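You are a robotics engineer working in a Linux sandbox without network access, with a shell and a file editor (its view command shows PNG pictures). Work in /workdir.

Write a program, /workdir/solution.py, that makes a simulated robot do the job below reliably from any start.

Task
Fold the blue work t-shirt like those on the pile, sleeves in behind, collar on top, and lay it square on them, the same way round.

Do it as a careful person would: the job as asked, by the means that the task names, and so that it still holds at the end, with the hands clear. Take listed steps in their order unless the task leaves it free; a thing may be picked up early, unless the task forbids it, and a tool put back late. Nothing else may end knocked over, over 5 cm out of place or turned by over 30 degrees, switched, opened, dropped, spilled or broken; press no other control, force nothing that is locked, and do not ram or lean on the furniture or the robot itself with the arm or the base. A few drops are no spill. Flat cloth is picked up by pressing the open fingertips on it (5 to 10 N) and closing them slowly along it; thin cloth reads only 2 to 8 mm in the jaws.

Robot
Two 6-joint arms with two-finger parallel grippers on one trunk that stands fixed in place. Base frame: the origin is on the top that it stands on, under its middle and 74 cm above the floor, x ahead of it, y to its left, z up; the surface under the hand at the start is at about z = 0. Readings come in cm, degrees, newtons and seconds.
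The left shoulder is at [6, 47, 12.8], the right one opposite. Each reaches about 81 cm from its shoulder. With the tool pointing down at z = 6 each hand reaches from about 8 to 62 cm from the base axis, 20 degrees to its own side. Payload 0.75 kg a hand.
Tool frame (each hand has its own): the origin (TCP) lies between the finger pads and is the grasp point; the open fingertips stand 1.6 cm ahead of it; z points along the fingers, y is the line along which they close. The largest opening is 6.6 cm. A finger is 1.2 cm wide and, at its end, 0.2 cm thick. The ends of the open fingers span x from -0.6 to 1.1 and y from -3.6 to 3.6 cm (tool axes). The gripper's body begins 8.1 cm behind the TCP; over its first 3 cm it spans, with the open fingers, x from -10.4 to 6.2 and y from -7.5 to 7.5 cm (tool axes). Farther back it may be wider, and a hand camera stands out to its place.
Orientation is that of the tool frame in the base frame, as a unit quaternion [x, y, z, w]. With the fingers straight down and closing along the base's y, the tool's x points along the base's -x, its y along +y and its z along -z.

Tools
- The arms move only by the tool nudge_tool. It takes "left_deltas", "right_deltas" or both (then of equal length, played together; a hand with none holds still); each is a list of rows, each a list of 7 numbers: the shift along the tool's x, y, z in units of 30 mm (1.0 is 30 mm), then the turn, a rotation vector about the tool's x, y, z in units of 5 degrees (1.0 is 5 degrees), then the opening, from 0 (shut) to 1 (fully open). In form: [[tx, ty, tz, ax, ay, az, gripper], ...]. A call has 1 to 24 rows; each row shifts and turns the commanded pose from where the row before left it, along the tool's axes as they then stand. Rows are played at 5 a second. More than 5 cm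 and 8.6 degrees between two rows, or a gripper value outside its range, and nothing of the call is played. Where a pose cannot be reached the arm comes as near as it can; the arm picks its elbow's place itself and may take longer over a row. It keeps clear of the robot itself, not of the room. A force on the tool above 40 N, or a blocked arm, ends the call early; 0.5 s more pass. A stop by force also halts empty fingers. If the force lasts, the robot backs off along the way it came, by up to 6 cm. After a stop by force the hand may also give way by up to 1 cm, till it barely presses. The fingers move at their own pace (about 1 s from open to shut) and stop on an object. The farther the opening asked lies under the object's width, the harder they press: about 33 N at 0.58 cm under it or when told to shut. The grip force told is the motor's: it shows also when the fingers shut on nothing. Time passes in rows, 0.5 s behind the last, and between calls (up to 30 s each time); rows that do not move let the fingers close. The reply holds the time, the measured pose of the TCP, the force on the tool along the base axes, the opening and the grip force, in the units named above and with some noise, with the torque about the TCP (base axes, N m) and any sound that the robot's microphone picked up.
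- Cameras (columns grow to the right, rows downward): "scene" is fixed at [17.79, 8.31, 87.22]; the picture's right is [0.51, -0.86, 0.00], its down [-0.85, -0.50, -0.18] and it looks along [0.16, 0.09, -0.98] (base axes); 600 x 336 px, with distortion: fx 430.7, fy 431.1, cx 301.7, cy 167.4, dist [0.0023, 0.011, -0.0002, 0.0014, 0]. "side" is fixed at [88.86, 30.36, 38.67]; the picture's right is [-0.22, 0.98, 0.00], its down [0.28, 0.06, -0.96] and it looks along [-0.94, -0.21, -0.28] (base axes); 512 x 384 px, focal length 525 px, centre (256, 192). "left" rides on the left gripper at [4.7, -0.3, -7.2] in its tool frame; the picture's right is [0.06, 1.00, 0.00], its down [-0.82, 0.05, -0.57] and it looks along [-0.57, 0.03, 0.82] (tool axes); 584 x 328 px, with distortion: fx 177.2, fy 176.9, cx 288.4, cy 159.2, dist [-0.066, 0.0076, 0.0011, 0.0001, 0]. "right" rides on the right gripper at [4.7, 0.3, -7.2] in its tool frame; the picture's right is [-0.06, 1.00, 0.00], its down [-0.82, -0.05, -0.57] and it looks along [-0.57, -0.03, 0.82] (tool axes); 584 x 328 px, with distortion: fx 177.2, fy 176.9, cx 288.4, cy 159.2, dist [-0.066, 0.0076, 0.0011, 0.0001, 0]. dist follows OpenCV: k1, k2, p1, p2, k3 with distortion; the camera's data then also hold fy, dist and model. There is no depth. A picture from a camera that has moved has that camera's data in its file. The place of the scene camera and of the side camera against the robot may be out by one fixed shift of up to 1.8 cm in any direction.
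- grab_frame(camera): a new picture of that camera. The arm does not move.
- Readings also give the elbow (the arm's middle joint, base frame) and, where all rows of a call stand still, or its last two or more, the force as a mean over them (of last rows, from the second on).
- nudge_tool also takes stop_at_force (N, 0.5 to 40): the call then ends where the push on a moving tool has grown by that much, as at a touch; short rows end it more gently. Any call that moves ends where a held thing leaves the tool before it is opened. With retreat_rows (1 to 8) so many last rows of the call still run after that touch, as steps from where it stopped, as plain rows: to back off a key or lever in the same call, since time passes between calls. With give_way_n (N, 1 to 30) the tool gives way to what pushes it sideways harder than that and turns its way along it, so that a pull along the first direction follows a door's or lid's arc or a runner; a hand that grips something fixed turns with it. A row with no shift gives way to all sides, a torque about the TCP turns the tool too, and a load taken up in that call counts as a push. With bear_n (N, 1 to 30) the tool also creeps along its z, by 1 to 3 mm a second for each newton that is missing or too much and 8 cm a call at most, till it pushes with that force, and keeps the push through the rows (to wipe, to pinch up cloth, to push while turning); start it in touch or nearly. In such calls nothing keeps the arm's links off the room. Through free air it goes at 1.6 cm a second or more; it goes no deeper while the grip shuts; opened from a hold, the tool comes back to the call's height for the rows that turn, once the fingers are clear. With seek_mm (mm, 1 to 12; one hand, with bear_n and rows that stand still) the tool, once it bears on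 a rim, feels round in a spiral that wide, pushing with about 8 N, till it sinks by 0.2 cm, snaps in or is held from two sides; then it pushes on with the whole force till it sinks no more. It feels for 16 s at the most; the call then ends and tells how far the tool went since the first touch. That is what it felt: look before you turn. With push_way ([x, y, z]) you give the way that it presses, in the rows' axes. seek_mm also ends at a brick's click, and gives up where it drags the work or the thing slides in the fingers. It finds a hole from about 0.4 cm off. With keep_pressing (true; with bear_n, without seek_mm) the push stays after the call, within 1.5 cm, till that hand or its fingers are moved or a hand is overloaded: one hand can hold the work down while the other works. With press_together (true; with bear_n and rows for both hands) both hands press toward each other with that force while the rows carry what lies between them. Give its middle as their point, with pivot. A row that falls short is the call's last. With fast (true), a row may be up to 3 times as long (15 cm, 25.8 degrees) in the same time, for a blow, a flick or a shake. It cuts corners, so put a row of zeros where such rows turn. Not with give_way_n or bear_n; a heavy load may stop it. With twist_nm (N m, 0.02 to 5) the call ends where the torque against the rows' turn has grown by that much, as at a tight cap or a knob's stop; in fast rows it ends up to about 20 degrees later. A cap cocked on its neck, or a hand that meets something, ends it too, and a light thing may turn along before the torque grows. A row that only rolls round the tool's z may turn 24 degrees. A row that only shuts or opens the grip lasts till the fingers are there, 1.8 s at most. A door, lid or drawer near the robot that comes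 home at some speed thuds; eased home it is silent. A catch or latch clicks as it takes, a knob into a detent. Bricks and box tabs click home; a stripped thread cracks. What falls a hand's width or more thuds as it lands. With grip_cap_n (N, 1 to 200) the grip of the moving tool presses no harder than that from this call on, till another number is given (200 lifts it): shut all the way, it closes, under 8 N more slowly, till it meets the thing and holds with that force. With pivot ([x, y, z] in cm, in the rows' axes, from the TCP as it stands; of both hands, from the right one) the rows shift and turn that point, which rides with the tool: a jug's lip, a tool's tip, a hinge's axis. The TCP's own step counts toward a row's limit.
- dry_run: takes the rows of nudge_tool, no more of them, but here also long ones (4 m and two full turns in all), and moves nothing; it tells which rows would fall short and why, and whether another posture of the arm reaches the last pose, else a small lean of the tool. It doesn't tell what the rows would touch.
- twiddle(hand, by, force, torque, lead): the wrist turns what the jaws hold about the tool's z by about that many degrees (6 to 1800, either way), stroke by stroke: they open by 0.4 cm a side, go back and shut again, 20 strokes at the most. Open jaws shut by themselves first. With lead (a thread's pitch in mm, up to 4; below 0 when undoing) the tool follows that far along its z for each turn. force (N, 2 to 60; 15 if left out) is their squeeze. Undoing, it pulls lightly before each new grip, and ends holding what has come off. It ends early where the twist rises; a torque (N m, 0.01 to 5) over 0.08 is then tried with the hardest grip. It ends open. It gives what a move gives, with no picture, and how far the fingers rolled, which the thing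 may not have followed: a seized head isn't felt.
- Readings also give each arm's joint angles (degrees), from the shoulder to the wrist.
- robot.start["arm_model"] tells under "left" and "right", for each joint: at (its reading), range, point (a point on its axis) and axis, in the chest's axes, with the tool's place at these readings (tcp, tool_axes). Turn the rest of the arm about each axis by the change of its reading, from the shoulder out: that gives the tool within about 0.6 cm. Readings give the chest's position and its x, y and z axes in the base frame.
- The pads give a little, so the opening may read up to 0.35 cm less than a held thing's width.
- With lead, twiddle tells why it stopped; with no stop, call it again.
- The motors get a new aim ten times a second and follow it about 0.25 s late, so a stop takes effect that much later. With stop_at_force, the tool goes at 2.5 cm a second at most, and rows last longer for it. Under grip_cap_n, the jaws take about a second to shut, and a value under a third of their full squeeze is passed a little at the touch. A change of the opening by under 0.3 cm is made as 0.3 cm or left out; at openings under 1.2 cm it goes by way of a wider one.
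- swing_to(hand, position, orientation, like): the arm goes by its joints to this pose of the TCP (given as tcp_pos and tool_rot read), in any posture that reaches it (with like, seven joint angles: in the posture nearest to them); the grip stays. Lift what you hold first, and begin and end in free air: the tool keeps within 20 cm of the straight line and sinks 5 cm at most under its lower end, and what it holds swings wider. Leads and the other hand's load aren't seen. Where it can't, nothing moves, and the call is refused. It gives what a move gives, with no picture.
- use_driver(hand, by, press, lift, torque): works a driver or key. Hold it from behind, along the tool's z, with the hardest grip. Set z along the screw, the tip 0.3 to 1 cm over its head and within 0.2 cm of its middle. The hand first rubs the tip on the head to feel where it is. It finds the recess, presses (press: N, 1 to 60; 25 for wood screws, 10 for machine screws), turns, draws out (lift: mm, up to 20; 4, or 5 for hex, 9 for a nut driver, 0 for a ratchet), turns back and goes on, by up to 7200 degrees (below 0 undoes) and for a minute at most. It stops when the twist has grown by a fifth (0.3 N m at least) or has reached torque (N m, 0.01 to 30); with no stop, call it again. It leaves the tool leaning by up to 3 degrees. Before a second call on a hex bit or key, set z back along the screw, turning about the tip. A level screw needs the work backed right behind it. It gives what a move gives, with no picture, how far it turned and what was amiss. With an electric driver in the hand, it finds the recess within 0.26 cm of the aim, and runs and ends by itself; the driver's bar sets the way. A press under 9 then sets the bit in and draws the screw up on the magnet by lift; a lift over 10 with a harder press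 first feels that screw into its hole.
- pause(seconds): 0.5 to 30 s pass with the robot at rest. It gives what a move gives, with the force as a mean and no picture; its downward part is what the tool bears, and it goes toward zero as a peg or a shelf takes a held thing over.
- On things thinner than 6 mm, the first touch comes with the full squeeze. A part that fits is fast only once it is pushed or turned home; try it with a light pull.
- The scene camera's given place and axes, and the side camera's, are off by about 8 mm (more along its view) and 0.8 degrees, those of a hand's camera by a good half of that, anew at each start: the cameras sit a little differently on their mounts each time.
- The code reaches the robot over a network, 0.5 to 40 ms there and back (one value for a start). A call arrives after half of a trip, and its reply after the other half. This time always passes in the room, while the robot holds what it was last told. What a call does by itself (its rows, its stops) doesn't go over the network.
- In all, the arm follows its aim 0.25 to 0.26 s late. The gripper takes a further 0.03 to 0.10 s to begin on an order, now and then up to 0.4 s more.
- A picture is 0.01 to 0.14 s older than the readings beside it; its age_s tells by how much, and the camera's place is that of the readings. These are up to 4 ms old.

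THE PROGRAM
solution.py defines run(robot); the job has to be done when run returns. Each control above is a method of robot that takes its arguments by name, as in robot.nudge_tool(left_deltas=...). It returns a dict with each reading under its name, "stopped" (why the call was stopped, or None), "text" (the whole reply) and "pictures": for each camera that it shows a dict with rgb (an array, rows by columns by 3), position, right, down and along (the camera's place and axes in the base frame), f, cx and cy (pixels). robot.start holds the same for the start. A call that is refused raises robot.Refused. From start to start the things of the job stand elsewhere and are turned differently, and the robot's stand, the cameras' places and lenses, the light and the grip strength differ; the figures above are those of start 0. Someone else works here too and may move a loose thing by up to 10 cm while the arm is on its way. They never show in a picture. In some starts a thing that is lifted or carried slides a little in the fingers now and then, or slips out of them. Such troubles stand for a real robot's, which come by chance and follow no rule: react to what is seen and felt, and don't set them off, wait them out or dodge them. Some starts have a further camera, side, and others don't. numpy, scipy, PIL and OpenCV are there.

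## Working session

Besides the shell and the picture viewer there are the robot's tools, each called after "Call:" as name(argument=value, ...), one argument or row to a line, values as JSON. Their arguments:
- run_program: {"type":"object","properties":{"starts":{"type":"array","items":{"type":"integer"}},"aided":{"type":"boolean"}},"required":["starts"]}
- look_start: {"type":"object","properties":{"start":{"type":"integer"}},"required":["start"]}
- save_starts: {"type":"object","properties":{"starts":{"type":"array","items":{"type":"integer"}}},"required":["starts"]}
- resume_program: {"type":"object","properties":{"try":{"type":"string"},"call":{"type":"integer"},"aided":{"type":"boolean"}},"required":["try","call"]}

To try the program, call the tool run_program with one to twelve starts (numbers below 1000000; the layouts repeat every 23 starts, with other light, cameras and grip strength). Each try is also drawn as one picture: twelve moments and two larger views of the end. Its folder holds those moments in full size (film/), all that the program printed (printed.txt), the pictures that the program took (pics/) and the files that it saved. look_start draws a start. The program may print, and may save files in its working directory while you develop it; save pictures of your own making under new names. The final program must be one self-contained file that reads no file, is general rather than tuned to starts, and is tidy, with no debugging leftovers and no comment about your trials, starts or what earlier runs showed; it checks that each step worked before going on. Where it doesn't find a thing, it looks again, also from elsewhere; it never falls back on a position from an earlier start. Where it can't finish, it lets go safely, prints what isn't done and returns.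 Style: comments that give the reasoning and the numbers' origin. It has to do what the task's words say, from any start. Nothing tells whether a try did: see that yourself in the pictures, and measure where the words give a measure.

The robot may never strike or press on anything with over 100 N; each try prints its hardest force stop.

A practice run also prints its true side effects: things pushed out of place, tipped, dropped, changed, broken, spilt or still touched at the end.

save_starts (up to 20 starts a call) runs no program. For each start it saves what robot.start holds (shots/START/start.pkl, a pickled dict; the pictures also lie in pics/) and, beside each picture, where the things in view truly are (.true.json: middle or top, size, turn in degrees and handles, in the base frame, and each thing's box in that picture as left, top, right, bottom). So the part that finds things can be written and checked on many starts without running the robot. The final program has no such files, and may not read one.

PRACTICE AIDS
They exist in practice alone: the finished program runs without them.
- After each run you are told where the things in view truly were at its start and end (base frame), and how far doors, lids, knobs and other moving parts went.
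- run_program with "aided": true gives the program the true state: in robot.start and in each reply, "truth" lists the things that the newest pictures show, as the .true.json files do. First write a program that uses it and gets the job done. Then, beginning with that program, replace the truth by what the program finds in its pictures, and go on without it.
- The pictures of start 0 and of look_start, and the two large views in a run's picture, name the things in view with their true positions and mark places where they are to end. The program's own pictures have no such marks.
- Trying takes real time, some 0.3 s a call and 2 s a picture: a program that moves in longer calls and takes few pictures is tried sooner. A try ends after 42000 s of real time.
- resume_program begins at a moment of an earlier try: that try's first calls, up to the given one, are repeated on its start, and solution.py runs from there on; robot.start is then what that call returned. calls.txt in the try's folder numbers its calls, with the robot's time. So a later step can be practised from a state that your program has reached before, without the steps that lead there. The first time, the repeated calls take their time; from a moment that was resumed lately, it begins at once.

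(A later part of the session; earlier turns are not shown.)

```bash
cd /workdir; cat final/p4.py
```

```text
# ------------------------------------------------------------------------------------------------------ the job

# From here, in front of its own shoulder, a hand's camera looks across the table, and its arm hides little of it.
LOOKOUT = {hand: [30, 50 * SIGN[hand], 40, -90 * SIGN[hand], 1, 0, 0] for hand in BOTH}
# The longest step of a plain row. It makes 25 cm a second, which the hanging shirt follows without flying.
STEADY = 4.9
# With the shirt on the pile, pushing fingers lean by this much, so that their tips touch only the shirts below.
PUSH_LEAN = 14
# The holds on the side fold are only some 22 cm apart, so the wrists lean outward by this much to clear each other.
TOE_IN = 8
# A round from heap to pile takes 200 to 700 s. A shirt that is not neat is taken off again only while a slow round
# still fits in before the job is given up.
PATIENCE = 2000
LAST_REFOLD = PATIENCE - 700


def rod(arms):
    """Gives a maker of waypoints that carry both holds as on a rod, and the rod's present middle and direction."""
    between = arms.pose[P][:2] - arms.pose[N][:2]
    length, held = np.linalg.norm(between), 90 + wrap(angle(between) - 90)
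    twist = {hand: arms.pose[hand][3] for hand in BOTH}

    def carry(middle, z, turn, stretch, toe_in=0., lean=0.):
        return {h: [*(middle + SIGN[h] * (length + stretch) / 2 * heading(turn)), z, twist[h] + turn - held, 0,
                    *(lean * heading(turn - 90) - SIGN[h] * toe_in * heading(turn))] for h in BOTH}

    return carry, arms.pose[N][:2] + between / 2, held


def pair(x, y, z, span):
    """A waypoint with the shut hands abreast, about y. x is one number, or one for each hand."""
    return {h: [ahead, y + SIGN[h] * span / 2, z, None, 0, 0, 0] for h, ahead in zip(BOTH, np.broadcast_to(x, 2))}


class Job:
    def __init__(self, robot):
        self.robot, self.arms = robot, Arms(robot)
        self.table = None      # its edges along SIDES
        self.scene = None      # a view with the scene camera's corrected pose
        self.pile = None       # where the pile is
        self.home = None       # where it stood
        self.neck = None       # the neck of its top shirt, when ours is laid on it
        self.on_pile = False
        self.misses = 0        # grasps in a row that have failed

    # Looking

    def time(self):
        return self.arms.reply['time']

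    def mind_time(self):
        if self.time() > PATIENCE:
            raise Stopped('the shirt has not come to lie flat in time')

    def far_edge(self):
        return np.nan_to_num(self.table[0], nan=70)

    def mirror(self, views=()):
        self.arms.swap()
        for view in self.scene, *views:
            view.mirror()
        self.table = self.table[[0, 1, 3, 2]]
        self.pile, self.home = mirrored(self.pile), mirrored(self.home)

    def face_pile(self, views=()):
        """Mirrors so that the pile's place is at +y."""
        if self.home[1] < 0:
            self.mirror(views)

    def shoot(self, hands, outward=False):
        """Pictures by the scene camera and these hands; or by the hands alone, turned toward the table's ends."""
        arms = self.arms
        poses = {h: LOOKOUT[h][:6] + [22 * SIGN[h] * outward] for h in hands}
        if any(np.abs(arms.pose[h] - poses[h]).max() > 1 for h in hands):
            arms.go(*[{h: [None, None, 18]} for h in hands if arms.pose[h][2] < 9], poses, step=13)
        cameras = ([] if outward else ['scene']) + [arms.name[h] for h in hands]
        return [View(self.robot.grab_frame(camera=camera)['pictures'][camera], arms.side) for camera in cameras]

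    def views(self, hands=BOTH):
        """New views with corrected poses. A hand's camera is off anew after each move, the scene camera is not."""
        views = self.shoot(hands)
        views[0].pos, views[0].axes = self.scene.pos, self.scene.axes
        if hands:
            register(views[1:], np.array([HAND_SPREAD] * len(hands)), self.table)
        return views

    def plan(self, views, z=.4, beyond=0, solid=False):
        """The loose shirt, up to `beyond` cm past the far edge of the table."""
        return Plan(views, self.table + [beyond, 0, 0, 0], z, self.pile, solid)

    def plan_on_pile(self, views):
        """The top of the folded shirt. It may be seen against the floor, as it lies higher than the table's edge."""
        return Plan(views, self.table + [12, 0, 0, 0], PILE_TOP + 2.2)

    def survey(self):
        self.arms.go({h: [None, None, self.arms.at_least(h, 28)] for h in BOTH})
        outward = self.shoot(BOTH, outward=True)
        views = self.shoot(BOTH) + outward
        self.table = register(views, np.array([SCENE_SPREAD] + [HAND_SPREAD] * 4))
        self.scene = copy.copy(views[0])
        self.pile = find_pile(views, self.table)
        if self.pile is None:
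            raise Stopped('the pile is not to be seen')
        self.home = self.pile.copy()
        return views

    def refind_pile(self, views):
        top = PILE_TOP + 2 * self.on_pile
        seen = find_pile(views, self.table, self.pile, top)
        if seen is None:
            outward = self.shoot(BOTH, outward=True)
            register(outward, np.array([HAND_SPREAD] * 2), self.table)
            seen = find_pile(views + outward, self.table, self.pile, top)
        if seen is None:
            raise Stopped('the pile is not to be seen')
        self.pile = seen

    # Moving the pile

    def push_pile(self, shove, hand, lean):
        """One shove with the open jaws flat against a face; tells whether it ran to its end."""
        arms, start, done = self.arms, self.pile, False
        _, touch, facing = shoved(start, shove, .5)
        # The jaws work either way round. The way is taken that leaves the wrist enough roll for the whole shove.
        outward = azimuth(hand, touch)
        roll = wrap(facing - outward)
        roll -= 180 * np.sign(roll) * (abs(roll) + abs(facing - shoved(start, shove)[2]) > 135)
        twist = outward + roll - facing

        def at(share, clear, z=2.3 - lean / 70, **how):
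            # The tips go half a cm over the table, so that they push the lowest shirt and the pile does not fan
            # out. Past the table's edge they go higher, so as not to catch on it.
            _, touch, facing = shoved(start, shove, share)
            p = touch - clear * heading(facing)
            off_table = (SIDES @ p > edges_of(self.table) - 1.5).any()
            return {hand: [*p, z + .9 * off_table, facing + twist, 1, *lean * heading(facing)], **how}

        # The first rows are short, to meet the pile gently; then it goes at about 10 cm a second.
        path = 20 * np.linalg.norm(shoved(start, shove, .05)[1] - shoved(start, shove, 0)[1])
        marks = [m for m in (1, 2.4) if m < path - .5] + list(np.linspace(min(4.2, path), path, 1 + int(path / 2.2)))
        try:
            arms.go(at(0, 4, 21, ease=EASY), at(0, 4, 11, ease=57), at(0, 4, 4.2, step=3), ease=LONGEST)
            self.pile = shoved(start, shove, .3)[0]
            arms.go(at(0, 3), at(0, 1, rows=2), *[at(m / path, 1) for m in marks], {'rows': 1}, ease=LONGEST)
            self.pile, done = shoved(start, shove)[0], True
        except Stopped as stop:
            print('A push on the pile broke off:', stop)
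        back = arms.pose[hand][:2] - 3 * heading(arms.pose[hand][3] - twist)
        arms.go({hand: [*back, arms.at_least(hand, 4)], 'ease': LONGEST},
                {hand: [*back, arms.at_least(hand, 22)], 'step': 7}, {hand: LOOKOUT[hand]})
        return done

    def slide_pile(self, goal, slack, views):
        """Shoves and looks in turn until the pile is within slack of the goal; gives the last views."""
        goal, slack, route, barred = np.array(goal, float), np.array(slack, float), None, []
        self.refind_pile(views)
        for count in range(12):
            # Each shove has an error of its own, so after a few a near miss is better left.
            if misfit(self.pile, goal, slack) < 1 + .1 * np.clip(count - 3, 0, 4):
                break
            if route is None:
                from_cloth = np.maximum(self.plan(views, solid=True).distance, 99 * self.on_pile)
                route = Route(goal, slack, self.table, from_cloth, PUSH_LEAN * self.on_pile)
            move = route.next_shove(self.pile, barred)
            if move is None:
                break
            shove, hand = move
            barred = [] if self.push_pile(shove, hand, route.lean) else barred + [shove[0]]
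            views = self.views()
            self.refind_pile(views)
        if misfit(self.pile, goal, slack) > 1.8:
            raise Stopped('the pile does not slide into place')
        return views

    def make_room(self, views):
        """The open shirt reaches 33 cm to either side, so the pile stands crosswise beyond that."""
        self.face_pile(views)
        if self.pile[1] < 49:
            goal = 39, min(54, edges_of(self.table)[2] - 17.2), 90 * np.sign(wrap(self.home[2]))
            views = self.slide_pile(goal, [4.5, 2.5, 10], views)
        return views

    def lane(self, least=0.):
        """y of the line along which the shirt is handled: the middle, or up to 3 cm (or `least`) away from the pile."""
        return np.sign(self.pile[1]) * min(np.clip(abs(self.pile[1]) - 51, -3, 0), -least)

    # From the heap to the open shirt

    def lift(self, hand, place):
        """Pinches one spot and lifts it, has the other hand let go, and mirrors so that N holds the shirt."""
        arms = self.arms
        # The fingers lean toward the cloth, so that it bends less sharply out of the jaws when it hangs.
        pitch = 20 * np.cos(np.radians(place[2] - 90 - azimuth(hand, place)))
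        arms.pinch({hand: (*place, pitch)}, gap=.55, above=14)
        self.misses = 0
        if hand == P:
            self.mirror()
        if arms.grip(P) == 0:
            arms.release([P])
        arms.go({N: [None, None, 25, None, 0]}, step=6)

    def take_corner(self, views):
        """Lifts the heap by a corner of the hem or else its best tip; after a miss by the next best."""
        self.face_pile(views)
        plan, choices = self.plan(views, solid=True), []
        for place in (at_tip(plan, tip) for tip in hem_corners(plan) + tips(plan)):
            hands = [h for h in (N, P) if can_pinch(h, place) and place[0] < self.far_edge() - 2]
            if hands:
                # N is the hand away from the pile, and has it unless it would have to stretch.
                choices.append((min(hands, key=lambda h: max(radius(h, place[:2]), 62) + SIGN[h]), place))
        if not choices:
            raise Stopped('no corner of the shirt is in reach')
        self.misses += 1
        self.lift(*choices[(self.misses - 1) % len(choices)])

    def stretch(self, x, y, z, span, step, most):
        """Lifts both holds and draws them apart until the cloth is taut; gives their distance then."""
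        arms, way = self.arms, pair(x, y, z, span)
        arms.go({h: [None, None, arms.at_least(h, 15), None, 0] for h in BOTH},
                {h: way[h][:3] + [OUTWARD, 0, 0, 0] for h in BOTH}, step=7)
        while True:
            arms.check(BOTH)
            if arms.held_back() > 2 or span >= most:
                return arms.span()
            span += step
            arms.go(pair(x, y, z, span))

    def take_tail(self):
        """P takes the end of the shirt that hangs from N, which is its farthest point from there; gives the span.

        N hangs it clear of the table, then comes down sideways, so that the end lies on the table as a tail. If
        that is out of view or reach, it is laid again from lower down and farther over.
        """
        arms = self.arms
        arms.go({N: [None, None, arms.at_least(N, 25), None, 0, 0, 0]},
                {N: [28, -24, 77, OUTWARD], P: LOOKOUT[P]}, step=8)
        for y, z, *way in ((-9, 75, (34, -40, 49)), (7, 60, (30, -5, 44), (34, -43, 28)), (10, 47, (34, -21, 21))):
            arms.go({N: [27, y, z, OUTWARD], 'step': 4}, {'rows': 3}, *[{N: [*p, OUTWARD]} for p in way], step=STEADY)
            arms.check([N])
            plan = self.plan(self.views([P]), solid=True)
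            if plan.area:
                cloth = GRID[plan.cloth]
                place = at_tip(plan, cloth[(cloth @ [-.2, 1]).argmax()], 3.)
                # Cloth that is seen only farther over than this is still hanging.
                if can_pinch(P, place) and place[1] > y - 22:
                    arms.pinch({P: place}, gap=.6)
                    return self.stretch(36, self.lane(5), 52, z - 21, 4.5, 76)
        raise Stopped('the hanging end of the shirt is not to be seen')

    def sees_print(self, views, pose):
        """Whether a trailed shirt has its chest up. Most of the print may still be hidden, so a trace will do."""
        return find_print(self.plan(views, beyond=9), pose, .6) is not None

    def find_shoulder(self):
        """Gives the pinch on the trailed shirt's loose shoulder, or None, and whether the chest is up.

        Either hand may have the hem's corner; this mirrors so that N has it.
        """
        views, found = self.views([]), []
        for _ in range(2):
            score, pose, place = free_shoulder(self.plan(views), self.arms.at(N)[:2])
            found.append((score, place, score > 0 and self.sees_print(views, pose)))
            self.mirror(views)
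        score, place, chest_up = max(found, key=lambda f: f[0])
        if score > found[0][0]:
            self.mirror()
        return place if score else None, chest_up

    def trail(self, span):
        """Draws the taut diagonal down and outward, so that what hangs from it opens on the table, and looks at it."""
        arms, y, far = self.arms, self.lane(6), min(self.far_edge() + 7, 67)
        arms.go(pair(22, y, 50, span), {'rows': 2},
                *[pair(x, y, z, span) for x, z in ((40, 30), (56, 12), (far, 6))], step=STEADY)
        arms.check(BOTH)
        found = self.find_shoulder()
        # The holds come back over the table and together before P lets go, so that nothing falls off or springs.
        ways = (8, 13, 2), (18, 14, 4), (19, 5, 20)
        arms.go(*[pair(far - back, self.lane(6), z, span - slack) for back, z, slack in ways], step=6)
        arms.release([P])
        return found

    def free_tip(self):
        """A pinch for P on the tip of the trailed shirt that lies nearest to the robot, or None."""
        plan = self.plan(self.views([P]), solid=True)
        places = [at_tip(plan, tip) for tip in tips(plan)]
        ranked = [(p[0] + .5 * abs(p[1] - self.lane(6)) + 2 * i, p) for i, p in enumerate(places) if can_pinch(P, p)]
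        return min(ranked)[1] if ranked else None

    def hang_by_side(self, holds):
        """Lifts the shirt by one side and gives the span to carry it at. If that is no side's length, P lets go."""
        self.arms.pinch(holds, gap=.9 if len(holds) == 1 else .75)
        span = self.stretch(46, self.lane(), 54, 50, 4, DIAGONAL)
< truncated lines 295-442 >
...ack.
        taut = 2
        arms.go(carry(middle, 10, held, 1), carry(middle, 43, held, taut), step=STEADY, ease=LONG)
        while arms.held_back() < 1.3 and taut < 8:
            arms.check(BOTH)
            taut += 1
            arms.go(carry(middle, 43, held, taut), ease=LONG)
        # The rod swings round in steps of 12 degrees at most.
        shares = np.linspace(0, 1, 3 + int(abs(turn - held) / 12))[1:]
        arms.go(*[carry(middle + (start - middle) * k, 43, held + (turn - held) * k, taut) for k in shares],
                {'rows': 4}, step=STEADY, ease=LONG)
        arms.check(BOTH)
        # The pull is eased near the table, so that the cloth does not spring from the opening jaws.
        ways = (0, 40, 0), (9, 26, 0), (24, 13, 0), (33, 5.5, .5), (36.5, 3.2, 1), (41.5, 3, 1.5)
        arms.go(*[carry(start + gone * unit(end - start), z, turn, taut - eased) for gone, z, eased in ways],
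                {'rows': 1}, step=4, ease=LONG)
        arms.release(BOTH)
        return np.r_[start + 3.5 * unit(end - start), turn - 180]

    def see_doubled(self, views, guess):
        """The doubled shirt's neck and length, and the two places on its near side fold to take it by."""
        plan = self.plan(views, .7)
        ends = [plan.rim(spot(guess, u, 22), guess[2] - 90) for u in (-12, 12)]
        pose = np.r_[guess[:2], angle(ends[1] - ends[0])]
        printed = find_print(plan, pose)
        if printed is None:
            raise Stopped('the chest is not on top')
        pose[:2] = printed[:2] - turned([PRINT_U * self.arms.side, -PRINT_V], pose[2])
        collar, share = plan.fit_part((np.abs(U) < 16) & (V < 7), pose)
        if share > .7:
            pose[:2] = collar[:2]
        length = -local(pose, np.mean(ends, 0))[1]
        # Of the 2.5 cm that the size may be off, the later folds need a part.
        if abs(length - DOUBLED_LENGTH) > 1.7:
            raise Stopped('the cross fold is out of place')

        # The cross fold, the print and the far seam each tell the shirt's direction, and any one may be askew.
        shift = np.clip(plan.edge_at(pose, 1, length - 3) - HALF_BODY, -4, 4)
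        by_seam = np.degrees((shift - np.clip(shift, -1.4, 2.5)) / length)
        pose[2] += np.median([0, printed[2] - pose[2], by_seam])
        # P holds as high up as it can, or the collar droops. But it must catch the hem, which ends underneath at
        # v = 2 * length - LENGTH, and lower on this side if the fold is askew.
        upper = np.clip(2 * length - LENGTH + 3 - .4 * shift, 7, 12)
        lower = plan.rim(spot(pose, FOLD_U, 22), pose[2] - 90) + 2.2 * heading(pose[2] + 90)
        return pose, length, {P: spot(pose, FOLD_U, upper), N: lower}

    def fetch_pile(self, views, pose):
        """Brings the pile, collar toward +y, as near the middle as it can stand clear of the doubled shirt."""
        shirt_ends = max(spot(pose, u, v)[1] for u, v in ((-20, 6), (-7, 0), (7, 0)))
        return self.slide_pile([37, max(25.5, shirt_ends + 23), 0], [2.5, 3.5, 10], views)

    def neck_by_print(self, views, z):
        """The neck of the top shirt on the pile, as its print at height z tells it; None if that is not in view."""
        printed = find_print(Plan(views, self.table, z), pose_at(self.pile, 0, -FOLDED_LENGTH / 2))
        return None if printed is None else pose_at(printed, -PRINT_U * self.arms.side, -PRINT_V)

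    def take_doubled(self, guess):
        """Fetches the pile and takes hold of the doubled shirt; gives its neck as it lies and as it is to lie."""
        arms = self.arms
        if any(arms.grip(h) < 1 for h in BOTH):
            arms.release(BOTH)
        views = self.views()
        before = self.see_doubled(views, guess)
        views = self.fetch_pile(views, before[0])
        # The view without the pile beside the collar is the better one, unless the shirt has been moved since.
        after = self.see_doubled(views, before[0])
        pose, length, holds = after if np.linalg.norm(after[2][N] - before[2][N]) > 2.5 else before

        # The outline is that of the whole pile; the print tells how its top shirt lies on the others.
        self.neck, printed = pose_at(self.pile, 0, -FOLDED_LENGTH / 2), self.neck_by_print(views, PILE_TOP)
        if printed is not None and misfit(printed, self.neck, [4, 3, 10]) < 1:
            self.neck += .8 * (printed - self.neck)

        # A hand that has not got all four layers tries again, deeper and a little down the shirt. The hands close
        # across the fold's line, which makes the crease, and P leans to keep the wrists apart.
        hands, onward = BOTH, {P: 1.1, N: -.3}
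        for count in range(4):
            if count:
                arms.release(hands, gap=.95, up=3)
            spots = {h: (*(holds[h] + count * onward[h] * heading(pose[2] - 90)), pose[2], 12 * (h == P))
                     for h in hands}
            arms.pinch(spots, gap=.95, z=.1 - .1 * count, above=4 if count else 10, least=FOUR_LAYERS / 2)
            hands = [h for h in BOTH if arms.opening(h) < FOUR_LAYERS]
            if not hands:
                break
        # The shirt is centred on the pile, but aimed 0.6 cm toward the collar, which droops inward as it hangs.
        return pose, pose_at(self.neck, 0, (FOLDED_LENGTH - length) / 2 - .6)

    def judge_lay(self):
        """How far the far fold lies beyond its place at P's end and at N's, the print's slant, and the roughness.

        What is not in view counts as right.
        """
        plan = self.plan_on_pile(self.views([]))
        u, v = shirt_axes(self.neck, GRID[plan.cloth])
        reach = np.array([u[(v > a) & (v < b) & (u < 24)].max(initial=13) for a, b in ((6, 13), (25, 34))])
        seen = sample(plan.known, [spot(self.neck, 17, 10), spot(self.neck, 19, 30)]).any()
        printed = find_print(plan, self.neck)
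        # The hanging shirt narrows, which shortens its far side; a print slanting by -2.3 degrees makes up for that.
        slant = 0 if printed is None else printed[2] - self.neck[2] + 2.3
        # The hands hide the near side.
        return (reach - [HALF_FOLDED, HALF_FOLDED + .4]) * seen, slant, roughness(plan, self.neck, -6, 9)

    def lay_on_pile(self, pose, goal):
        """Makes both side folds on the pile, and lays the shirt again, corrected, until it is right or six times."""
        arms = self.arms
        carry, middle, held = rod(arms)
        turn, v = held + wrap(goal[2] - pose[2]), -local(pose, middle)[1]
        apart = np.linalg.norm(arms.pose[P][:2] - arms.pose[N][:2])
        # The far fold forms where the hanging cloth meets the pile. `aside` moves each hand's outward stroke: the
        # sleeve at P's end lands earlier than the seam at N's. `dip` holds P that much higher than N.
        aside, dip = np.array([.2, -3.6]), 1.

        def over(u, z, share, lean=0.):
            skew = turn + share * np.degrees((aside[1] - aside[0]) / apart)
            centre = spot(goal, 0, v) + (u + share * aside.mean()) * heading(turn - 90)
            way = carry(centre, PILE_TOP + z, skew, 1.3, TOE_IN, lean)
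            for h in BOTH:
                way[h][2] += SIGN[h] * share * dip / 2
            return way

        # The far cuff hangs 51 cm below the holds and the far fold 28. The hands rise toward the shirt's middle, so
        # that it peels off the table without dragging.
        lifted = [carry(middle + out * heading(held - 90), z, held, 1.3, TOE_IN)
                  for out, z in ((0, 10), (9, 40), (10, 56))]
        self.on_pile = True
        for count in range(6):
            arms.go(*lifted, over(-7.3, 51, 1), {'rows': 4}, step=4.5, ease=LONG)
            arms.check(BOTH)
            # Outward and down lays the far sleeve up to the pile's edge; back and down lays the chest over it. The
            # fingers lean more and more, so that they can be drawn out of the near fold at the end.
            arms.go(over(2.8, 42, 1), over(13, 33, 1), {'rows': 1}, step=3.5, ease=LONG)
            try:
                arms.go(over(3, 23, .5, 10), over(-3.3, 11.5, 0, 25), over(-9.2, 5, 0, 32), over(-13.2, 2.8, 0, 32),
                        {'rows': 1}, step=3.5, ease=LONG)
            except Stopped:
                # A stop just above the pile only means that the shirt is down.
                if max(arms.pose[h][2] for h in BOTH) > PILE_TOP + 6:
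                    raise
            # The limits start well inside the task's and widen, since no lay can be had back once it is lifted.
            # Patting will take out a tenth of the roughness.
            beyond, slant, rough = self.judge_lay()
            if max(*np.abs(beyond) / .9, abs(slant) / 4.2, .9 * rough / SMOOTH) < 1 + .17 * count or count == 5:
                break
            # 1 cm of dip over the rod's 22 cm turns the hanging shirt by 2.5 degrees, and moves the fold at P's end.
            change = np.clip(dip - .4 * slant * (abs(slant) > 2), 0, 5) - dip
            aside, dip = np.clip(aside - 1.3 * (beyond + [.4 * change, 0]), -10, 4), dip + change
            lifted = over(-11, 8, 0, 28), over(-4, 26, .5, 5), over(-7.3, 53, 1)
        arms.release(BOTH)

    def pat(self):
        """Presses the far fold, which stands as a roll, down to about the thickness of the cloth in it."""
        def at(v, z):
            return {P: [*spot(self.neck, 11, v), PILE_TOP + z, OUTWARD, .6, 0, 0]}

        self.arms.go({P: [None, None, 25], N: LOOKOUT[N]}, at(32, 14))
        for v in 32, 21, 10:
            self.arms.go(at(v, 8), at(v, 5), {**at(v, 1.6), 'step': 2}, {'rows': 2}, at(v, 8))

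    def flaw(self, views):
        """What is wrong with the shirt as it lies on the pile, or None.

        The task allows 2.5 cm at the edges and 1.5 cm of anything sticking out. The print has to do a little better
        than that, and 5.5 degrees askew move a corner by 2.2 cm.
        """
        centre, neck = pose_at(self.neck, 0, FOLDED_LENGTH / 2), self.neck_by_print(views, PILE_TOP + 2.5)
        if neck is None:
            return 'the chest is not on top'
        off = np.r_[local(centre, spot(neck, 0, FOLDED_LENGTH / 2)), neck[2] - centre[2]]
        if misfit(off, [0, 0, -1], [2.2, 2, 5.5]) > 1:
            return 'the shirt is not square with the one below'

        # The pile is 28.6 by 37.2 cm over all.
        cloth = Plan(views, self.table, PILE_TOP + 1.5, solid=True).cloth
        parts = ndimage.label(cloth)[0]
        covered = local(centre, GRID[cloth & (parts == sample(parts, [centre[:2]])[0])]) @ SIDES.T
        if not len(covered) or max(np.percentile(covered, 99.8, axis=0) - [14.3, 14.3, 18.6, 18.6]) > 1.5:
            return 'the shirt sticks out over the pile'
        # The less time is left to do better, the more a faint crease is put up with.
        leeway = 1 + .2 * min(self.time() / LAST_REFOLD, 1)**3
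        if roughness(self.plan_on_pile(views[:1]), self.neck, -12.5, 4) > SMOOTH * leeway:
            return 'the shirt is creased'
        return None

    def fold(self, views):
        """From any state of the table to the shirt on the pile; tells what is wrong with it there, or None."""
        guess = self.double(self.spread(self.make_room(views)))
        self.lay_on_pile(*insist(self.take_doubled, guess))
        attempt(self.pat)
        return self.flaw(self.views())

    # When a step has not worked

    def put_down(self):
        """Hangs the shirt from N clear of everything, and lowers it on the side away from the pile."""
        arms, y = self.arms, -20 * np.sign(self.pile[1])
        arms.go({N: [None, None, arms.at_least(N, 25), None, 0, 0, 0]},
                *[{N: [*p, OUTWARD]} for p in ((28, -10, 72), (32, y, 55), (30, y, 12))], step=6)
        arms.release([N])

    def take_off_pile(self):
        """Takes the shirt in N: by a part that lies on the table if there is one, else by its top."""
        views = self.views()
        if self.plan(views, solid=True).area > 300:
            self.take_corner(views)
            return
        self.face_pile()
        self.arms.pinch({P: pose_at(self.pile, 0, 5)}, z=PILE_TOP + .4, gap=.7)
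        self.mirror()

    def recover(self):
        """Leaves the shirt in N alone if the pile is out of its way, else on the table."""
        arms, far = self.arms, self.far_edge()
        held = [h for h in BOTH if arms.holds(h)]
        # Nothing is let go near the table's edge.
        if any(arms.pose[h][0] > far - 10 for h in held):
            arms.go({h: [min(arms.pose[h][0], far - 14), None, arms.at_least(h, 15)] for h in held}, step=6)
        if held == [P]:
            self.mirror()
        for h in [P] if held else BOTH:
            if arms.grip(h) < 1:
                arms.release([h], up=4)
            arms.go({h: [max(15, arms.pose[h][0]), None, arms.at_least(h, 22)]}, {h: LOOKOUT[h]})
        if self.on_pile and not held:
            self.take_off_pile()
        if arms.holds(N) and abs(self.pile[1]) < 44:
            self.put_down()
        self.on_pile = False

    def fold_again(self):
        self.recover()
        if self.arms.holds(N):
            self.lay_from_corner()
        views = self.views()
        self.refind_pile(views)
        return self.fold(views)

    def let_go(self):
        """Lays down on the table whatever a hand still holds."""
        if any(self.arms.holds(h) for h in BOTH):
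            self.recover()
        if self.arms.holds(N):
            self.put_down()

    def return_pile(self):
        """To half of the 5 cm and 30 degrees that a thing may end out of place. The hands end at their lookouts."""
        self.slide_pile(self.home, [2.3, 2.3, 14], self.views())


def attempt(step, *arguments):
    """Runs a step; gives its result and None, or None and why it broke off.

    Where a picture shows none of what a step looks for, numpy raises on the empty selection; that counts too.
    """
    try:
        return step(*arguments), None
    except (Stopped, ValueError, IndexError) as stop:
        return None, str(stop)


def insist(step, *arguments):
    """Runs a step, up to three times if it breaks off."""
    for _ in range(3):
        result, trouble = attempt(step, *arguments)
        if not trouble:
            return result
    raise Stopped(trouble)


def run(robot):
    job = Job(robot)
    views, trouble = attempt(insist, job.survey)
    if trouble:
        print('The shirt is not folded:', trouble)
        return

    flaw, trouble = attempt(job.fold, views)
    for _ in range(24):
        if not (flaw or trouble) or job.time() > (LAST_REFOLD if flaw else PATIENCE):
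            break
        print(f'Beginning again after {job.time():.0f} s:', flaw or trouble)
        flaw, trouble = attempt(job.fold_again)
    attempt(insist, job.let_go)
    if flaw or trouble:
        print('The shirt is not folded neatly on the pile:', flaw or trouble)

    _, trouble = attempt(insist, job.return_pile)
    if trouble:
        print('The pile is not back in its place:', trouble)
```

```bash
cd /workdir; sed -n 290,446p final/p4.py
```

```text
    def hang_by_side(self, holds):
        """Lifts the shirt by one side and gives the span to carry it at. If that is no side's length, P lets go."""
        self.arms.pinch(holds, gap=.9 if len(holds) == 1 else .75)
        span = self.stretch(46, self.lane(), 54, 50, 4, DIAGONAL)
        if 49 < span < 64.7:
            return span - 1
        self.arms.release([P], up=4)
        return None

    def change_sides(self, span, surely):
        """Trails the hanging shirt outward and takes it by its other side; gives the new span, or None.

        Laying it inward shows the other face from trailing it outward. So unless told to change surely, this keeps
        the old hold if the back comes up here.
        """
        arms, y, far = self.arms, self.lane(2), min(self.far_edge() + 2, 65)
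        # On a short table the hands stay higher, which draws the loose side as far out as a longer trail would.
        low = max(7, 71 - far)
        arms.go(pair(19, y, 53, span), {'rows': 2},
                *[pair(x, y, z, span) for x, z in ((41, 31), (far - 5, low + 5), (far, low))], step=STEADY)
        arms.check(BOTH)
        views = self.views([])
        plan, loose = self.plan(views), U < -8
        anchor = np.multiply(SHOULDER_HOLD, [1, -1]), arms.at(P)[:2] + [low / 2, 0], 12
        pose, share = plan.fit_part(loose, plan.search_part(loose, range(-20, 21, 5), anchor))
        pose, top_share = plan.fit_around(-18, 5, 14, pose)
        holds = side_holds(plan, pose, -1) if max(share, top_share) > .65 else None
        if holds and not (surely or self.sees_print(views, pose)):
            return span
        back = min(self.far_edge() - 7, 59)
        arms.go(pair(back + 1, y, low + 3, span - 2), pair(back, y, 3.5, span - 4), step=6)
        arms.release(BOTH if holds else [P])
        return self.hang_by_side(holds) if holds else None

    def lay_flat(self, span):
        """Lays the shirt that hangs by one side out flat, from far to near, as a tablecloth is laid.

        The hands come in about as fast as they come down, so the cloth neither drags nor heaps up. They end 3 cm
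        apart in x, since the shoulder's hold is farther in than the hem's.
        """
        arms, y, ends = self.arms, self.lane(), np.array([13.5, 10.5])
        arms.go(pair(66, y, 52, span), {'rows': 2}, step=5)
        arms.check(BOTH)
        # At the end the hands are beside their own shoulders and have to keep 16 cm from them.
        last = min(span - 1.5, 61)
        aside = np.clip(y, last / 2 - 31.1, 32.3 - last / 2) - y
        ways = (39, 33, 0), (19, 11, .5), (5, 3, 1), (0, 2.2, 1)
        arms.go(*[pair(ends + x, y + k * aside, z, span + k * (last - span)) for x, z, k in ways], step=STEADY)
        arms.release(BOTH)

    def lay_from_corner(self, change_hold=False):
        """From any hold of N to the flat shirt.

        Taking the lowest point in turn soon gives a diagonal. Trailed, that shows the loose shoulder, and from the
        shoulder and the hem's corner below it the shirt hangs flat. If no shoulder shows, the hands may have the
        wrong diagonal, and the loose tip starts the other one. change_hold gives up N's first hold in any case.
        """
        by_tip = False
        while True:
            self.mind_time()
            span = self.take_tail()
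            if span < DIAGONAL or change_hold:
                self.arms.release([N], up=4)
                self.mirror()
                by_tip = change_hold = False
                continue
            if by_tip:
                # The loose tip is mostly a sleeve. If no shoulder shows again, the hand at the other end holds on.
                self.mirror()
            shoulder, chest_up = self.trail(span)
            if shoulder is None:
                tip = self.free_tip()
                by_tip, change_hold = tip is not None, tip is None
                if by_tip:
                    self.lift(P, tip)
                continue
            span, by_tip = self.hang_by_side({P: shoulder}), False
            if span and not chest_up:
                span = self.change_sides(span, surely=False)
            if span:
                self.lay_flat(span)
                return

    def find_flat(self, views):
        """The shirt's plan, and its poses by its lower part and by its shoulder, each None unless 75 % of that fits.

        Mirrors so that the collar of an open shirt is toward +y.
        """
        found = []
        for _ in range(2):
            plan = self.plan(views, beyond=3)
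            # The open shirt covers over 3000 square cm.
            if plan.area < 1800:
                return plan, None, None
            fits = find_open(plan)
            found.append((sum(share for _, share in fits), (plan, *[p if share > .75 else None for p, share in fits])))
            if found[-1][0] > min(1.75, found[0][0]):
                return found[-1][1]
            self.mirror(views)
        return found[0][1]

    def spread(self, views):
        """Goes on until the shirt lies flat with its chest up; gives the pinches for the cross fold."""
        retaken = 0
        while True:
            plan, hem, top = self.find_flat(views)
            pose = top if hem is None else hem
            printed = None if pose is None else find_print(plan, pose)
            if hem is not None and printed is not None:
                # The near side must reach 4 cm past its fold, and the chest lie where the hem says, not twisted.
                wide = max(plan.edge_at(hem, -1, v) for v in (37, 55)) < FOLD_U - 4.3
                if wide and np.linalg.norm(printed[:2] - spot(hem, 0, PRINT_V - 1)) < 5:
                    seams = seam_holds(plan, cross_fold(plan, hem, printed), self.far_edge())
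                    if seams:
                        return seams
            self.mind_time()

            # A shirt that is nearly right is taken by one side and laid again, twice at most. With one change of
            # sides, the far side keeps the same face on top and the near side turns the shirt over.
            holds = None
            if top is not None and retaken < 2 and not self.misses:
                holds = side_holds(plan, top, -1 if printed is None else 1)
            if holds:
                self.misses, retaken = 1, retaken + 1
                span = self.hang_by_side(holds)
                self.misses = 0
                span = span and self.change_sides(span, surely=True)
            else:
                span, retaken = None, 0
                self.take_corner(views)
            if span:
                self.lay_flat(span)
            else:
                self.lay_from_corner(change_hold=pose is not None)
            views = self.views()

    # From the open shirt to the pile

    def double(self, seams):
        """Lifts the shirt by its cross fold and lays it down with the chest on top; gives about its neck's pose.

        It is laid with its collar toward the pile and 23 degrees askew: that leaves room for the pile to come in,
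        and has the near side fold within reach of both hands.
        """
        arms = self.arms
        arms.pinch({P: seams[P], N: (*seams[N], 0, 180 * (self.home[1] < 0))})
        self.face_pile()
        carry, middle, held = rod(arms)
        start, end = np.array([[43., 3.], [27., -35.]])
        turn = angle(start - end) + 90
        # At 43 cm both halves hang clear of the table. Wrinkles between the pinches can leave up to 6 cm of slack,
        # which would be laid down as an arched ridge. So the hands part until the fold begins to hold them back.
        taut = 2
        arms.go(carry(middle, 10, held, 1), carry(middle, 43, held, taut), step=STEADY, ease=LONG)
        while arms.held_back() < 1.3 and taut < 8:
            arms.check(BOTH)
```

```bash
cd /workdir; cat final/p2.py
```

```text
# --------------------------------------------------------------------------------------------------------- arms

P, N = 'P', 'N'
BOTH = P, N
SIGN = {P: 1, N: -1}
SHOULDER = {hand: np.array([6., 47. * SIGN[hand], 12.8]) for hand in BOTH}
# Shoulder to elbow, elbow to wrist and wrist to TCP, from the arm model. The arm is straight at 60.6.
UPPER_ARM, FOREARM, HAND = 30.58, 30.0, 19.97
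# How far the wrist may go from the shoulder before the fingers tilt outward to give more reach. EASY keeps the
# elbow well bent; the longer ones serve where the fingers' direction matters.
EASY, LONG, LONGEST = 56., 58.5, 58.8
TILTS = np.arange(-30., 135., .5)
DOWN = Rotation.from_quat([0, 1, 0, 0])
# As a hand's twist: close the jaws across the arm's own plane, which leaves the wrist the most play.
OUTWARD = 'outward'
# Shut jaws read more than this with any cloth in them; thin cloth reads from 0.2 cm.
EMPTY = .08
# Four layers read about 0.6 to 0.9 cm in the jaws and two less than 0.5.
FOUR_LAYERS = .53


def azimuth(hand, p):
    return angle(np.asarray(p[:2]) - SHOULDER[hand][:2])


def radius(hand, p):
    return np.linalg.norm(np.asarray(p)[..., :2] - SHOULDER[hand][:2], axis=-1)


def leant(lean):
    """The turn that swings the fingers from straight down toward lean (degrees along x and y)."""
    return Rotation.from_rotvec(np.asarray(lean, float) @ [[0, -1, 0], [1, 0, 0]], degrees=True)


def posture(hand, pose, ease):
    """The orientation for a hand's pose, tilted outward as far as its reach needs; None if no tilt reaches."""
    out = heading(azimuth(hand, pose))
    turns = leant(TILTS[:, None] * out) * (leant(pose[5:]) * Rotation.from_euler('z', pose[3], degrees=True) * DOWN)
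    fingers = turns.apply([0, 0, 1])
    wrist = pose[:3] - HAND * fingers - SHOULDER[hand]
    reach = np.linalg.norm(wrist, axis=1)

    # The two links' angles from the vertical, with the elbow up, by the law of cosines.
    chord = np.clip(reach, 5, UPPER_ARM + FOREARM - 1e-6)
    upper = (np.arctan2(np.linalg.norm(wrist[:, :2], axis=1), wrist[:, 2])
             - np.arccos((UPPER_ARM**2 + chord * chord - FOREARM**2) / (2 * UPPER_ARM * chord)))
    fore = upper + np.pi - np.arccos((UPPER_ARM**2 + FOREARM**2 - chord * chord) / (2 * UPPER_ARM * FOREARM))
    ahead = (unit(wrist[:, :2]) * fingers[:, :2]).sum(1)
    aside = np.abs((unit(wrist[:, :2]) * fingers[:, 1::-1]) @ [1, -1])
    under = ahead * np.cos(fore) - fingers[:, 2] * np.sin(fore) + .5 * aside
    bend = np.degrees(np.arccos(np.clip(ahead * np.sin(fore) + fingers[:, 2] * np.cos(fore), -1, 1)))

    # The joints stay inside the arm model's ranges, and the wrist stays bent downward: going through straight, the
    # forearm would have to roll half round at once.
    ok = (reach < 59.6) & (under > .2) & (bend < 120) & (np.degrees(upper) < 79) & (wrist[:, :2] @ out > 5)
    if not ok.any():
        return None
    cost = np.abs(TILTS) + 3 * np.maximum(reach - ease, 0)**2 + .05 * np.maximum(35 - bend, 0)**2
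    return turns[int(np.argmin(np.where(ok, cost, np.inf)))]


def can_pinch(hand, p):
    """Whether leaning fingers reach this place on the table, clear of the arm's plate, the mast and the rail."""
    return 16 < radius(hand, p[:2]) < 69.5 and np.linalg.norm(p[:2]) > 9.4 and p[0] > 5


def stance(hand, p, along, least_pitch=0., about=0.):
    """Twist, pitch and lean that put both fingertips level on p, closing as nearly along `along` as reach allows.

    The fingers may pitch only about the line on which they close, or one tip would lift off. Near the mast the hand
    prefers to come from its own side. `about` turns it round, to keep its camera out of the way later.
    """
    outward = azimuth(hand, p)
    shy = 40 * SIGN[hand] * (np.linalg.norm(p[:2]) < 16)
    for off in (shy + wrap(along - outward - 90 - shy, 180)) * np.linspace(1, 0, 10):
        for pitch in np.arange(least_pitch, 33 if off else 60):
            lean = pitch * heading(outward + off)
            if np.linalg.norm(p - HAND * leant(lean).apply([0, 0, -1]) - SHOULDER[hand]) < 58.6:
                return outward + off + about, pitch, lean
    raise Stopped('a spot is out of reach')


class Arms:
    """Moves the hands through poses [x, y, z, twist, grip, lean along x, lean along y] of the mirrored frame."""

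    def __init__(self, robot):
        self.robot, self.reply, self.side = robot, robot.start, 1
        self.name = {P: 'left', N: 'right'}
        self.pose, self.turn = {}, {}
        for hand in BOTH:
            self.take_over(hand)

    def swap(self):
        self.side = -self.side
        self.name, self.turn = ({P: pair[N], N: pair[P]} for pair in (self.name, self.turn))
        flip = np.array([1, -1, 1, -1, 1, 1, -1])
        self.pose = {P: self.pose[N] * flip, N: self.pose[P] * flip}

    def mirror(self, p):
        return np.array(p, float) * [1, self.side, 1]

    def mirror_turn(self, turn):
        return Rotation.from_quat(turn.as_quat() * [self.side, 1, self.side, 1])

    def at(self, hand):
        return self.mirror(self.reply[self.name[hand] + '_tcp_pos'])

    def opening(self, hand):
        return self.reply[self.name[hand] + '_opening']

    def grip(self, hand):
        return self.pose[hand][4]

    def at_least(self, hand, z):
        return max(z, self.pose[hand][2])

    def holds(self, hand):
        return self.grip(hand) == 0 and self.opening(hand) > EMPTY

    def check(self, hands):
        if not all(self.holds(hand) for hand in hands):
            raise Stopped('the shirt has slipped out')

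    def span(self):
        return np.linalg.norm(self.at(P) - self.at(N))

    def held_back(self):
        """How much closer the hands are than they are told to be.

        The force readings are too coarse to tell taut cloth, but it keeps the soft arms about 2 cm short.
        """
        return np.linalg.norm(self.pose[P][:3] - self.pose[N][:3]) - self.span()

    def take_over(self, hand):
        """Takes the measured pose for the commanded one, as at the start and after a stop."""
        self.turn[hand] = Rotation.from_quat(self.reply[self.name[hand] + '_tool_rot'])
        *_, z, w = (self.mirror_turn(self.turn[hand]) * DOWN.inv()).as_quat()
        outward = azimuth(hand, self.at(hand))
        twist = outward + wrap(2 * np.degrees(np.arctan2(z, w)) - outward)
        # No bunch of this cloth is 1.6 cm thick, so narrower jaws are shut on it and must stay so.
        grip = min(1., self.opening(hand) / 6.6) if self.opening(hand) > 1.6 else 0.
        self.pose[hand] = np.r_[self.at(hand), twist, grip, 0., 0.]

    def reachable(self, hand, pose, ease):
        """The nearest pose that the arm can take, and its orientation in the base frame."""
        pose, outward = pose.copy(), azimuth(hand, pose)
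        pose[3] = np.clip(pose[3], outward - 160, outward + 160)
        for _ in range(120):
            turn = posture(hand, pose, ease)
            if turn is not None:
                return pose, self.mirror_turn(turn)
            away = pose[:3] - SHOULDER[hand]
            pose[:3] += -.3 * unit(away) if np.linalg.norm(away) > 62 else .3 * unit(away * [1, 1, 0])
        raise Stopped('a pose is out of reach')

    def along(self, ways, hands, step, ease):
        """Yields reachable poses and orientations on the straight lines from one waypoint to the next."""
        start = {hand: self.pose[hand] for hand in hands}
        for way in ways:
            goal = {hand: start[hand].copy() for hand in hands}
            for hand in hands:
                for i, value in enumerate(way.get(hand, ())):
                    if value is not None:
                        goal[hand][i] = azimuth(hand, goal[hand]) if value is OUTWARD else value
            longest = max(np.linalg.norm(goal[hand][:3] - start[hand][:3]) for hand in hands)
            count = way.get('rows') or int(np.ceil(max(1, longest / way.get('step', step))))
            for k in range(1, count + 1):
                yield {hand: self.reachable(hand, start[hand] + (goal[hand] - start[hand]) * k / count,
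                                            way.get('ease', ease)) for hand in hands}
            start = goal

    def go(self, *ways, step=9., ease=EASY):
        """Moves through waypoints {hand: pose}. A pose may be cut short, and None keeps a value.

        A row goes `step` cm, which sets the speed. A waypoint may have its own 'step' or 'ease', or a number of
        'rows'; with that alone the hands wait.
        """
        hands = [hand for hand in BOTH if any(hand in way for way in ways)]
        place, turn = {h: self.pose[h][:3] for h in hands}, {h: self.turn[h] for h in hands}
        rows, states, fast = {h: [] for h in hands}, [], False
        for aim in self.along(ways, hands, step, ease):
            shift = {h: aim[h][0][:3] - place[h] for h in hands}
            swing = {h: (turn[h].inv() * aim[h][1]).as_rotvec() for h in hands}
            # A fast row may go 15 cm and 25.8 degrees, a plain one 5 cm and 8.6 degrees; its units are 3 cm and 5.
            cm, degrees = (max(map(np.linalg.norm, each.values())) for each in (shift, swing))
            degrees = np.degrees(degrees)
            parts = int(np.ceil(max(1, cm / 14, degrees / 22)))
            fast |= bool(cm / parts > 4.95 or degrees / parts > 8.5)
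            for _ in range(parts):
                for h in hands:
                    row = (*turn[h].inv().apply(self.mirror(shift[h] / parts)) / 3,
                           *np.degrees(swing[h] / parts) / 5, np.clip(aim[h][0][4], 0, 1))
                    rows[h].append([float(value) for value in row])
                    place[h], turn[h] = place[h] + shift[h] / parts, turn[h] * Rotation.from_rotvec(swing[h] / parts)
                states.append({h: (np.r_[place[h], aim[h][0][3:]], turn[h]) for h in hands})

        for first in range(0, len(states), 24):
            deltas = {self.name[h] + '_deltas': rows[h][first:first + 24] for h in hands}
            try:
                self.reply = self.robot.nudge_tool(**deltas, fast=fast)
            except self.robot.Refused as refusal:
                raise Stopped(str(refusal)) from refusal
            for h in hands:
                self.pose[h], self.turn[h] = states[first:first + 24][-1][h]
            if self.reply['stopped'] or 'out of reach' in self.reply['text']:
                for h in hands:
                    self.take_over(h)
                raise Stopped(self.reply['stopped'] or 'a row fell short')

    def pinch(self, spots, gap=.9, z=0., above=10., least=EMPTY):
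        """Pinches up cloth that lies at height z. spots is {hand: (x, y, and stance's further arguments)}.

        A hand that gets less than `least` tries twice more, a little deeper; the last time any cloth will do.
        """
        def pose(hand, grip, deeper, up=0.):
            # The open tips touch with the TCP 1.8 cm up; they stand 0.7 cm off its axis, which counts when pitched.
            # The soft arm makes the 5 to 10 N out of an aim 0.8 cm lower, or less near its shoulder.
            x, y, *how = spots[hand]
            twist, pitch, lean = stance(hand, np.array([x, y, z + 1]), *how)
            press = min(.8, radius(hand, [x, y]) / 50) + deeper
            return [x, y, z + up + heading(pitch) @ [1.8, .7] - press, twist, grip, *lean]

        for deeper in 0, .2, .35:
            down = [{h: pose(h, gap, deeper, up) for h in spots} for up in (2.5 if deeper else above, 2.5, 0.)]
            down[-1]['rows'] = 2
            shares = *np.linspace(1, 0, 2 + round(5 * gap)), 0, 0
            closing = [{**{h: pose(h, gap * share, deeper) for h in spots}, 'rows': 1} for share in shares]
            try:
                self.go(*down, *closing, ease=LONGEST)
            except Stopped as stop:
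                # A fold that gives way between the closing tips ends the call as if a held thing had left them.
                if 'left the tool' not in str(stop):
                    raise
                self.go(*closing[-3:], ease=LONGEST)
            spots = {h: place for h, place in spots.items() if self.opening(h) <= (least if deeper < .3 else EMPTY)}
            if not spots:
                return
            self.release(spots, up=2)
        raise Stopped('the pinch is empty')

    def release(self, hands, gap=.45, up=12):
        """Opens only partway and draws back along the fingers for 4 cm before rising, so as not to drag the cloth."""
        fingers = {h: self.mirror(self.turn[h].apply([0, 0, 1])) for h in hands}

        def back(by, rise=0.):
            return {h: [*(self.pose[h][:3] - by * fingers[h] + [0, 0, rise]), None, gap] for h in hands}

        ways = [{**back(.1), 'rows': 1}, {**back(.5), 'rows': 3}, back(min(up, 4))]
        if up > 4:
            ways.append(back(4, up - 4))
        self.go(*ways, step=4.5, ease=LONGEST)


# --------------------------------------------------------------------------------------------- pushing the pile

# The pile slides like a plate with even friction: it moves along the push, and turns by the push's lever over its
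# squared radius of gyration, about (28^2 + 37^2) / 12.
GYRATION = 178.
# Its faces' distances from the middle: side, bottom, side, collar.
FACES = np.array([14.2, 18.4, 14.2, 18.4])
# A shove is (face, offset along it, skew, length). The open jaws are 7 cm wide and must have both tips on the face,
# so the collar is pushed only in its hollow. Up to 18 degrees of skew the tips do not slide along the cloth.
SHOVES = np.array([[(face, offset, skew, length) for length in range(0, 43, 2)]
                   for face, most in enumerate((11, 9, 11, 2))
                   for offset in (-11, -9, -5, -2, 0, 2, 5, 9, 11) if abs(offset) <= most
                   for skew in (-18, -9, 0, 9, 18)], float)
PILE_RIM = np.array([(14.5 * a, 19 * b) for a in np.linspace(-1, 1, 6) for b in np.linspace(-1, 1, 7)
                     if max(abs(a), abs(b)) == 1])


def shoved(pose, shove, share=1.):
    """The pile's pose after this share of a shove, the point that is then touched, and the inward direction there."""
    face, offset, skew, length = np.moveaxis(shove, -1, 0)
    depth = FACES[face.astype(int)]
    lever = depth * np.sin(np.radians(skew)) + offset * np.cos(np.radians(skew))
    turn = np.degrees(-lever / GYRATION * length * share)
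    inward = pose[2] + 90 * face
    # The middle goes along an arc; this is its chord.
    middle = pose[:2] + (length * share * np.sinc(turn / 360))[..., None] * heading(inward + skew + turn / 2)
    touch = middle - depth[..., None] * heading(inward + turn) + offset[..., None] * heading(inward + turn + 90)
    return np.concatenate([middle, (pose[2] + turn)[..., None]], -1), touch, inward + turn


class Route:
    """Chooses shoves toward one goal. It knows the poses that are one or two shoves from it, and what those cost.

    1 cm, 4 degrees and one more shove all count the same.
    """

    def __init__(self, goal, slack, table, from_cloth, lean):
        self.goal, self.slack, self.lean, self.edges = goal, slack, lean, edges_of(table)
        # Room left beside the loose shirt, the mast and the arms' plates, for the pile's rim and for the wider hand.
        mast, plates = np.linalg.norm(GRID, axis=-1), np.min([radius(hand, GRID) for hand in BOTH], 0)
        self.pile_room = np.min([from_cloth - 1, mast - 7.5, plates - 12.5], 0).astype(np.float32)
        self.hand_room = np.min([from_cloth - 4.5, mast - 11, plates - 19], 0).astype(np.float32)
        self.tightest = min(0, sample(self.pile_room, placed(goal, PILE_RIM)).min() - 1)
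        # The pile's middle stays well on the table, and where a hand can still get behind it.
        self.limit = np.minimum(self.edges - [13, 9, 14, 14], [50, 99, max(57, goal[1] + 3), 99])

        # The last shove's error remains, so its cost weighs more.
        last = self.moves(goal, -1)[0] * [1, 1, 1, 1.3]
        before = [self.moves(node[:3], -1)[0] + [0, 0, 0, node[3]] for node in self.thinned(last, [3, 3, 12])]
        before = self.thinned(np.concatenate(before + [last]), [1, 1, 4])
        self.tree = cKDTree(self.scaled(np.r_[[[*goal, 1]], last, before]))

    @staticmethod
    def thinned(nodes, size):
        """The cheapest node in each cell of this size."""
        nodes = nodes[np.argsort(nodes[:, 3])]
        return nodes[np.unique(np.round(nodes[:, :3] / size) @ [1e6, 1e3, 1], return_index=True)[1]]

    def scaled(self, nodes):
        return np.c_[wrap(nodes[:, :3] - self.goal) / [1, 1, 4], nodes[:, 3]]

    def moves(self, pose, sense, lenient=0.):
        """The free shoves that start (sense 1) or end (-1) at this pose, with the margins cut by `lenient` cm.

        Gives their other ends with their costs, the shoves themselves, and which hands can do each.
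        """
        def room(image, p):
            cells = cell(p).astype(np.float32)[..., ::-1]
            found = cv2.remap(image, cells.reshape(len(cells), -1, 2).copy(), None, cv2.INTER_NEAREST)
            return found.reshape(cells.shape[:-1])

        now, touch, inward = shoved(pose, SHOVES, sense)
        into, across = heading(inward), heading(now[..., 2])[..., None, :]
        rim = now[..., None, :2] + PILE_RIM[:, :1] * across + PILE_RIM[:, 1:] * across[..., ::-1] * [-1, 1]
        clear = room(self.pile_room, rim).min(-1)
        tips = touch - 3 * into
        wrist = touch - (1 + HAND * np.sin(np.radians(self.lean))) * into
        # A pile that already stands tight may go on, as long as that gets no worse.
        free = clear > min(self.tightest, clear[0, 0] - .5) - lenient
        free &= (room(self.hand_room, tips) > -lenient / 2) & (room(self.hand_room, wrist) > -1.5)
        free &= (now[..., :2] @ SIDES.T < np.maximum(self.limit, SIDES @ pose[:2] + 1) + lenient).all(-1)
        # Both tips, 3.3 cm to either side, stay over the table.
        free &= (touch @ SIDES.T + 3.3 * np.abs(into[..., ::-1] @ SIDES.T) < self.edges - .5).all(-1)
        able = []
        for hand in BOTH:
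            # Pushing away from its shoulder a hand may tilt, and so reaches farther. It can't get behind the mast.
            outward = (unit(wrist - SHOULDER[hand][:2]) * into).sum(-1).clip(0, 1)
            reaches = radius(hand, wrist) < 57 + 6 * outward + lenient / 2
            able.append(free & reaches & ((tips[..., 0] > 12) | (tips[..., 1] * SIGN[hand] > 0)))
        able = np.logical_and.accumulate(able, -1)
        ok = able.any(0) & (SHOVES[..., 3] > 0)
        # Long and skewed shoves end less surely.
        _, _, skew, length = SHOVES[ok].T
        return np.c_[now[ok], 1 + .008 * length + .0006 * np.abs(skew) * (length + 10)], SHOVES[ok], able[:, ok].T

    def next_shove(self, pose, barred):
        """The best shove from here and the hand for it, shunning the barred faces; None if none is free."""
        best = np.inf, None
        for lenient in 0, 2:
            ends, shoves, able = self.moves(pose, 1, lenient)
            if not len(ends):
                continue
            off = misfit(ends[:, :3], self.goal, self.slack)
            to_go = self.tree.query(self.scaled(ends * [1, 1, 1, 0]), p=1)[0]
            to_go = np.minimum(to_go, np.where(off < .9, 2.5 * off**2, np.inf))
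            costs = ends[:, 3] + to_go + .5 * lenient + 9 * np.isin(shoves[:, 0], barred)
            k = costs.argmin()
            if costs[k] < best[0]:
                touch = shoved(pose, shoves[k], .5)[1]
                hand = min((h for h, ok in zip(BOTH, able[k]) if ok), key=lambda h: radius(h, touch))
                best = costs[k], (shoves[k], hand)
        return best[1]
```

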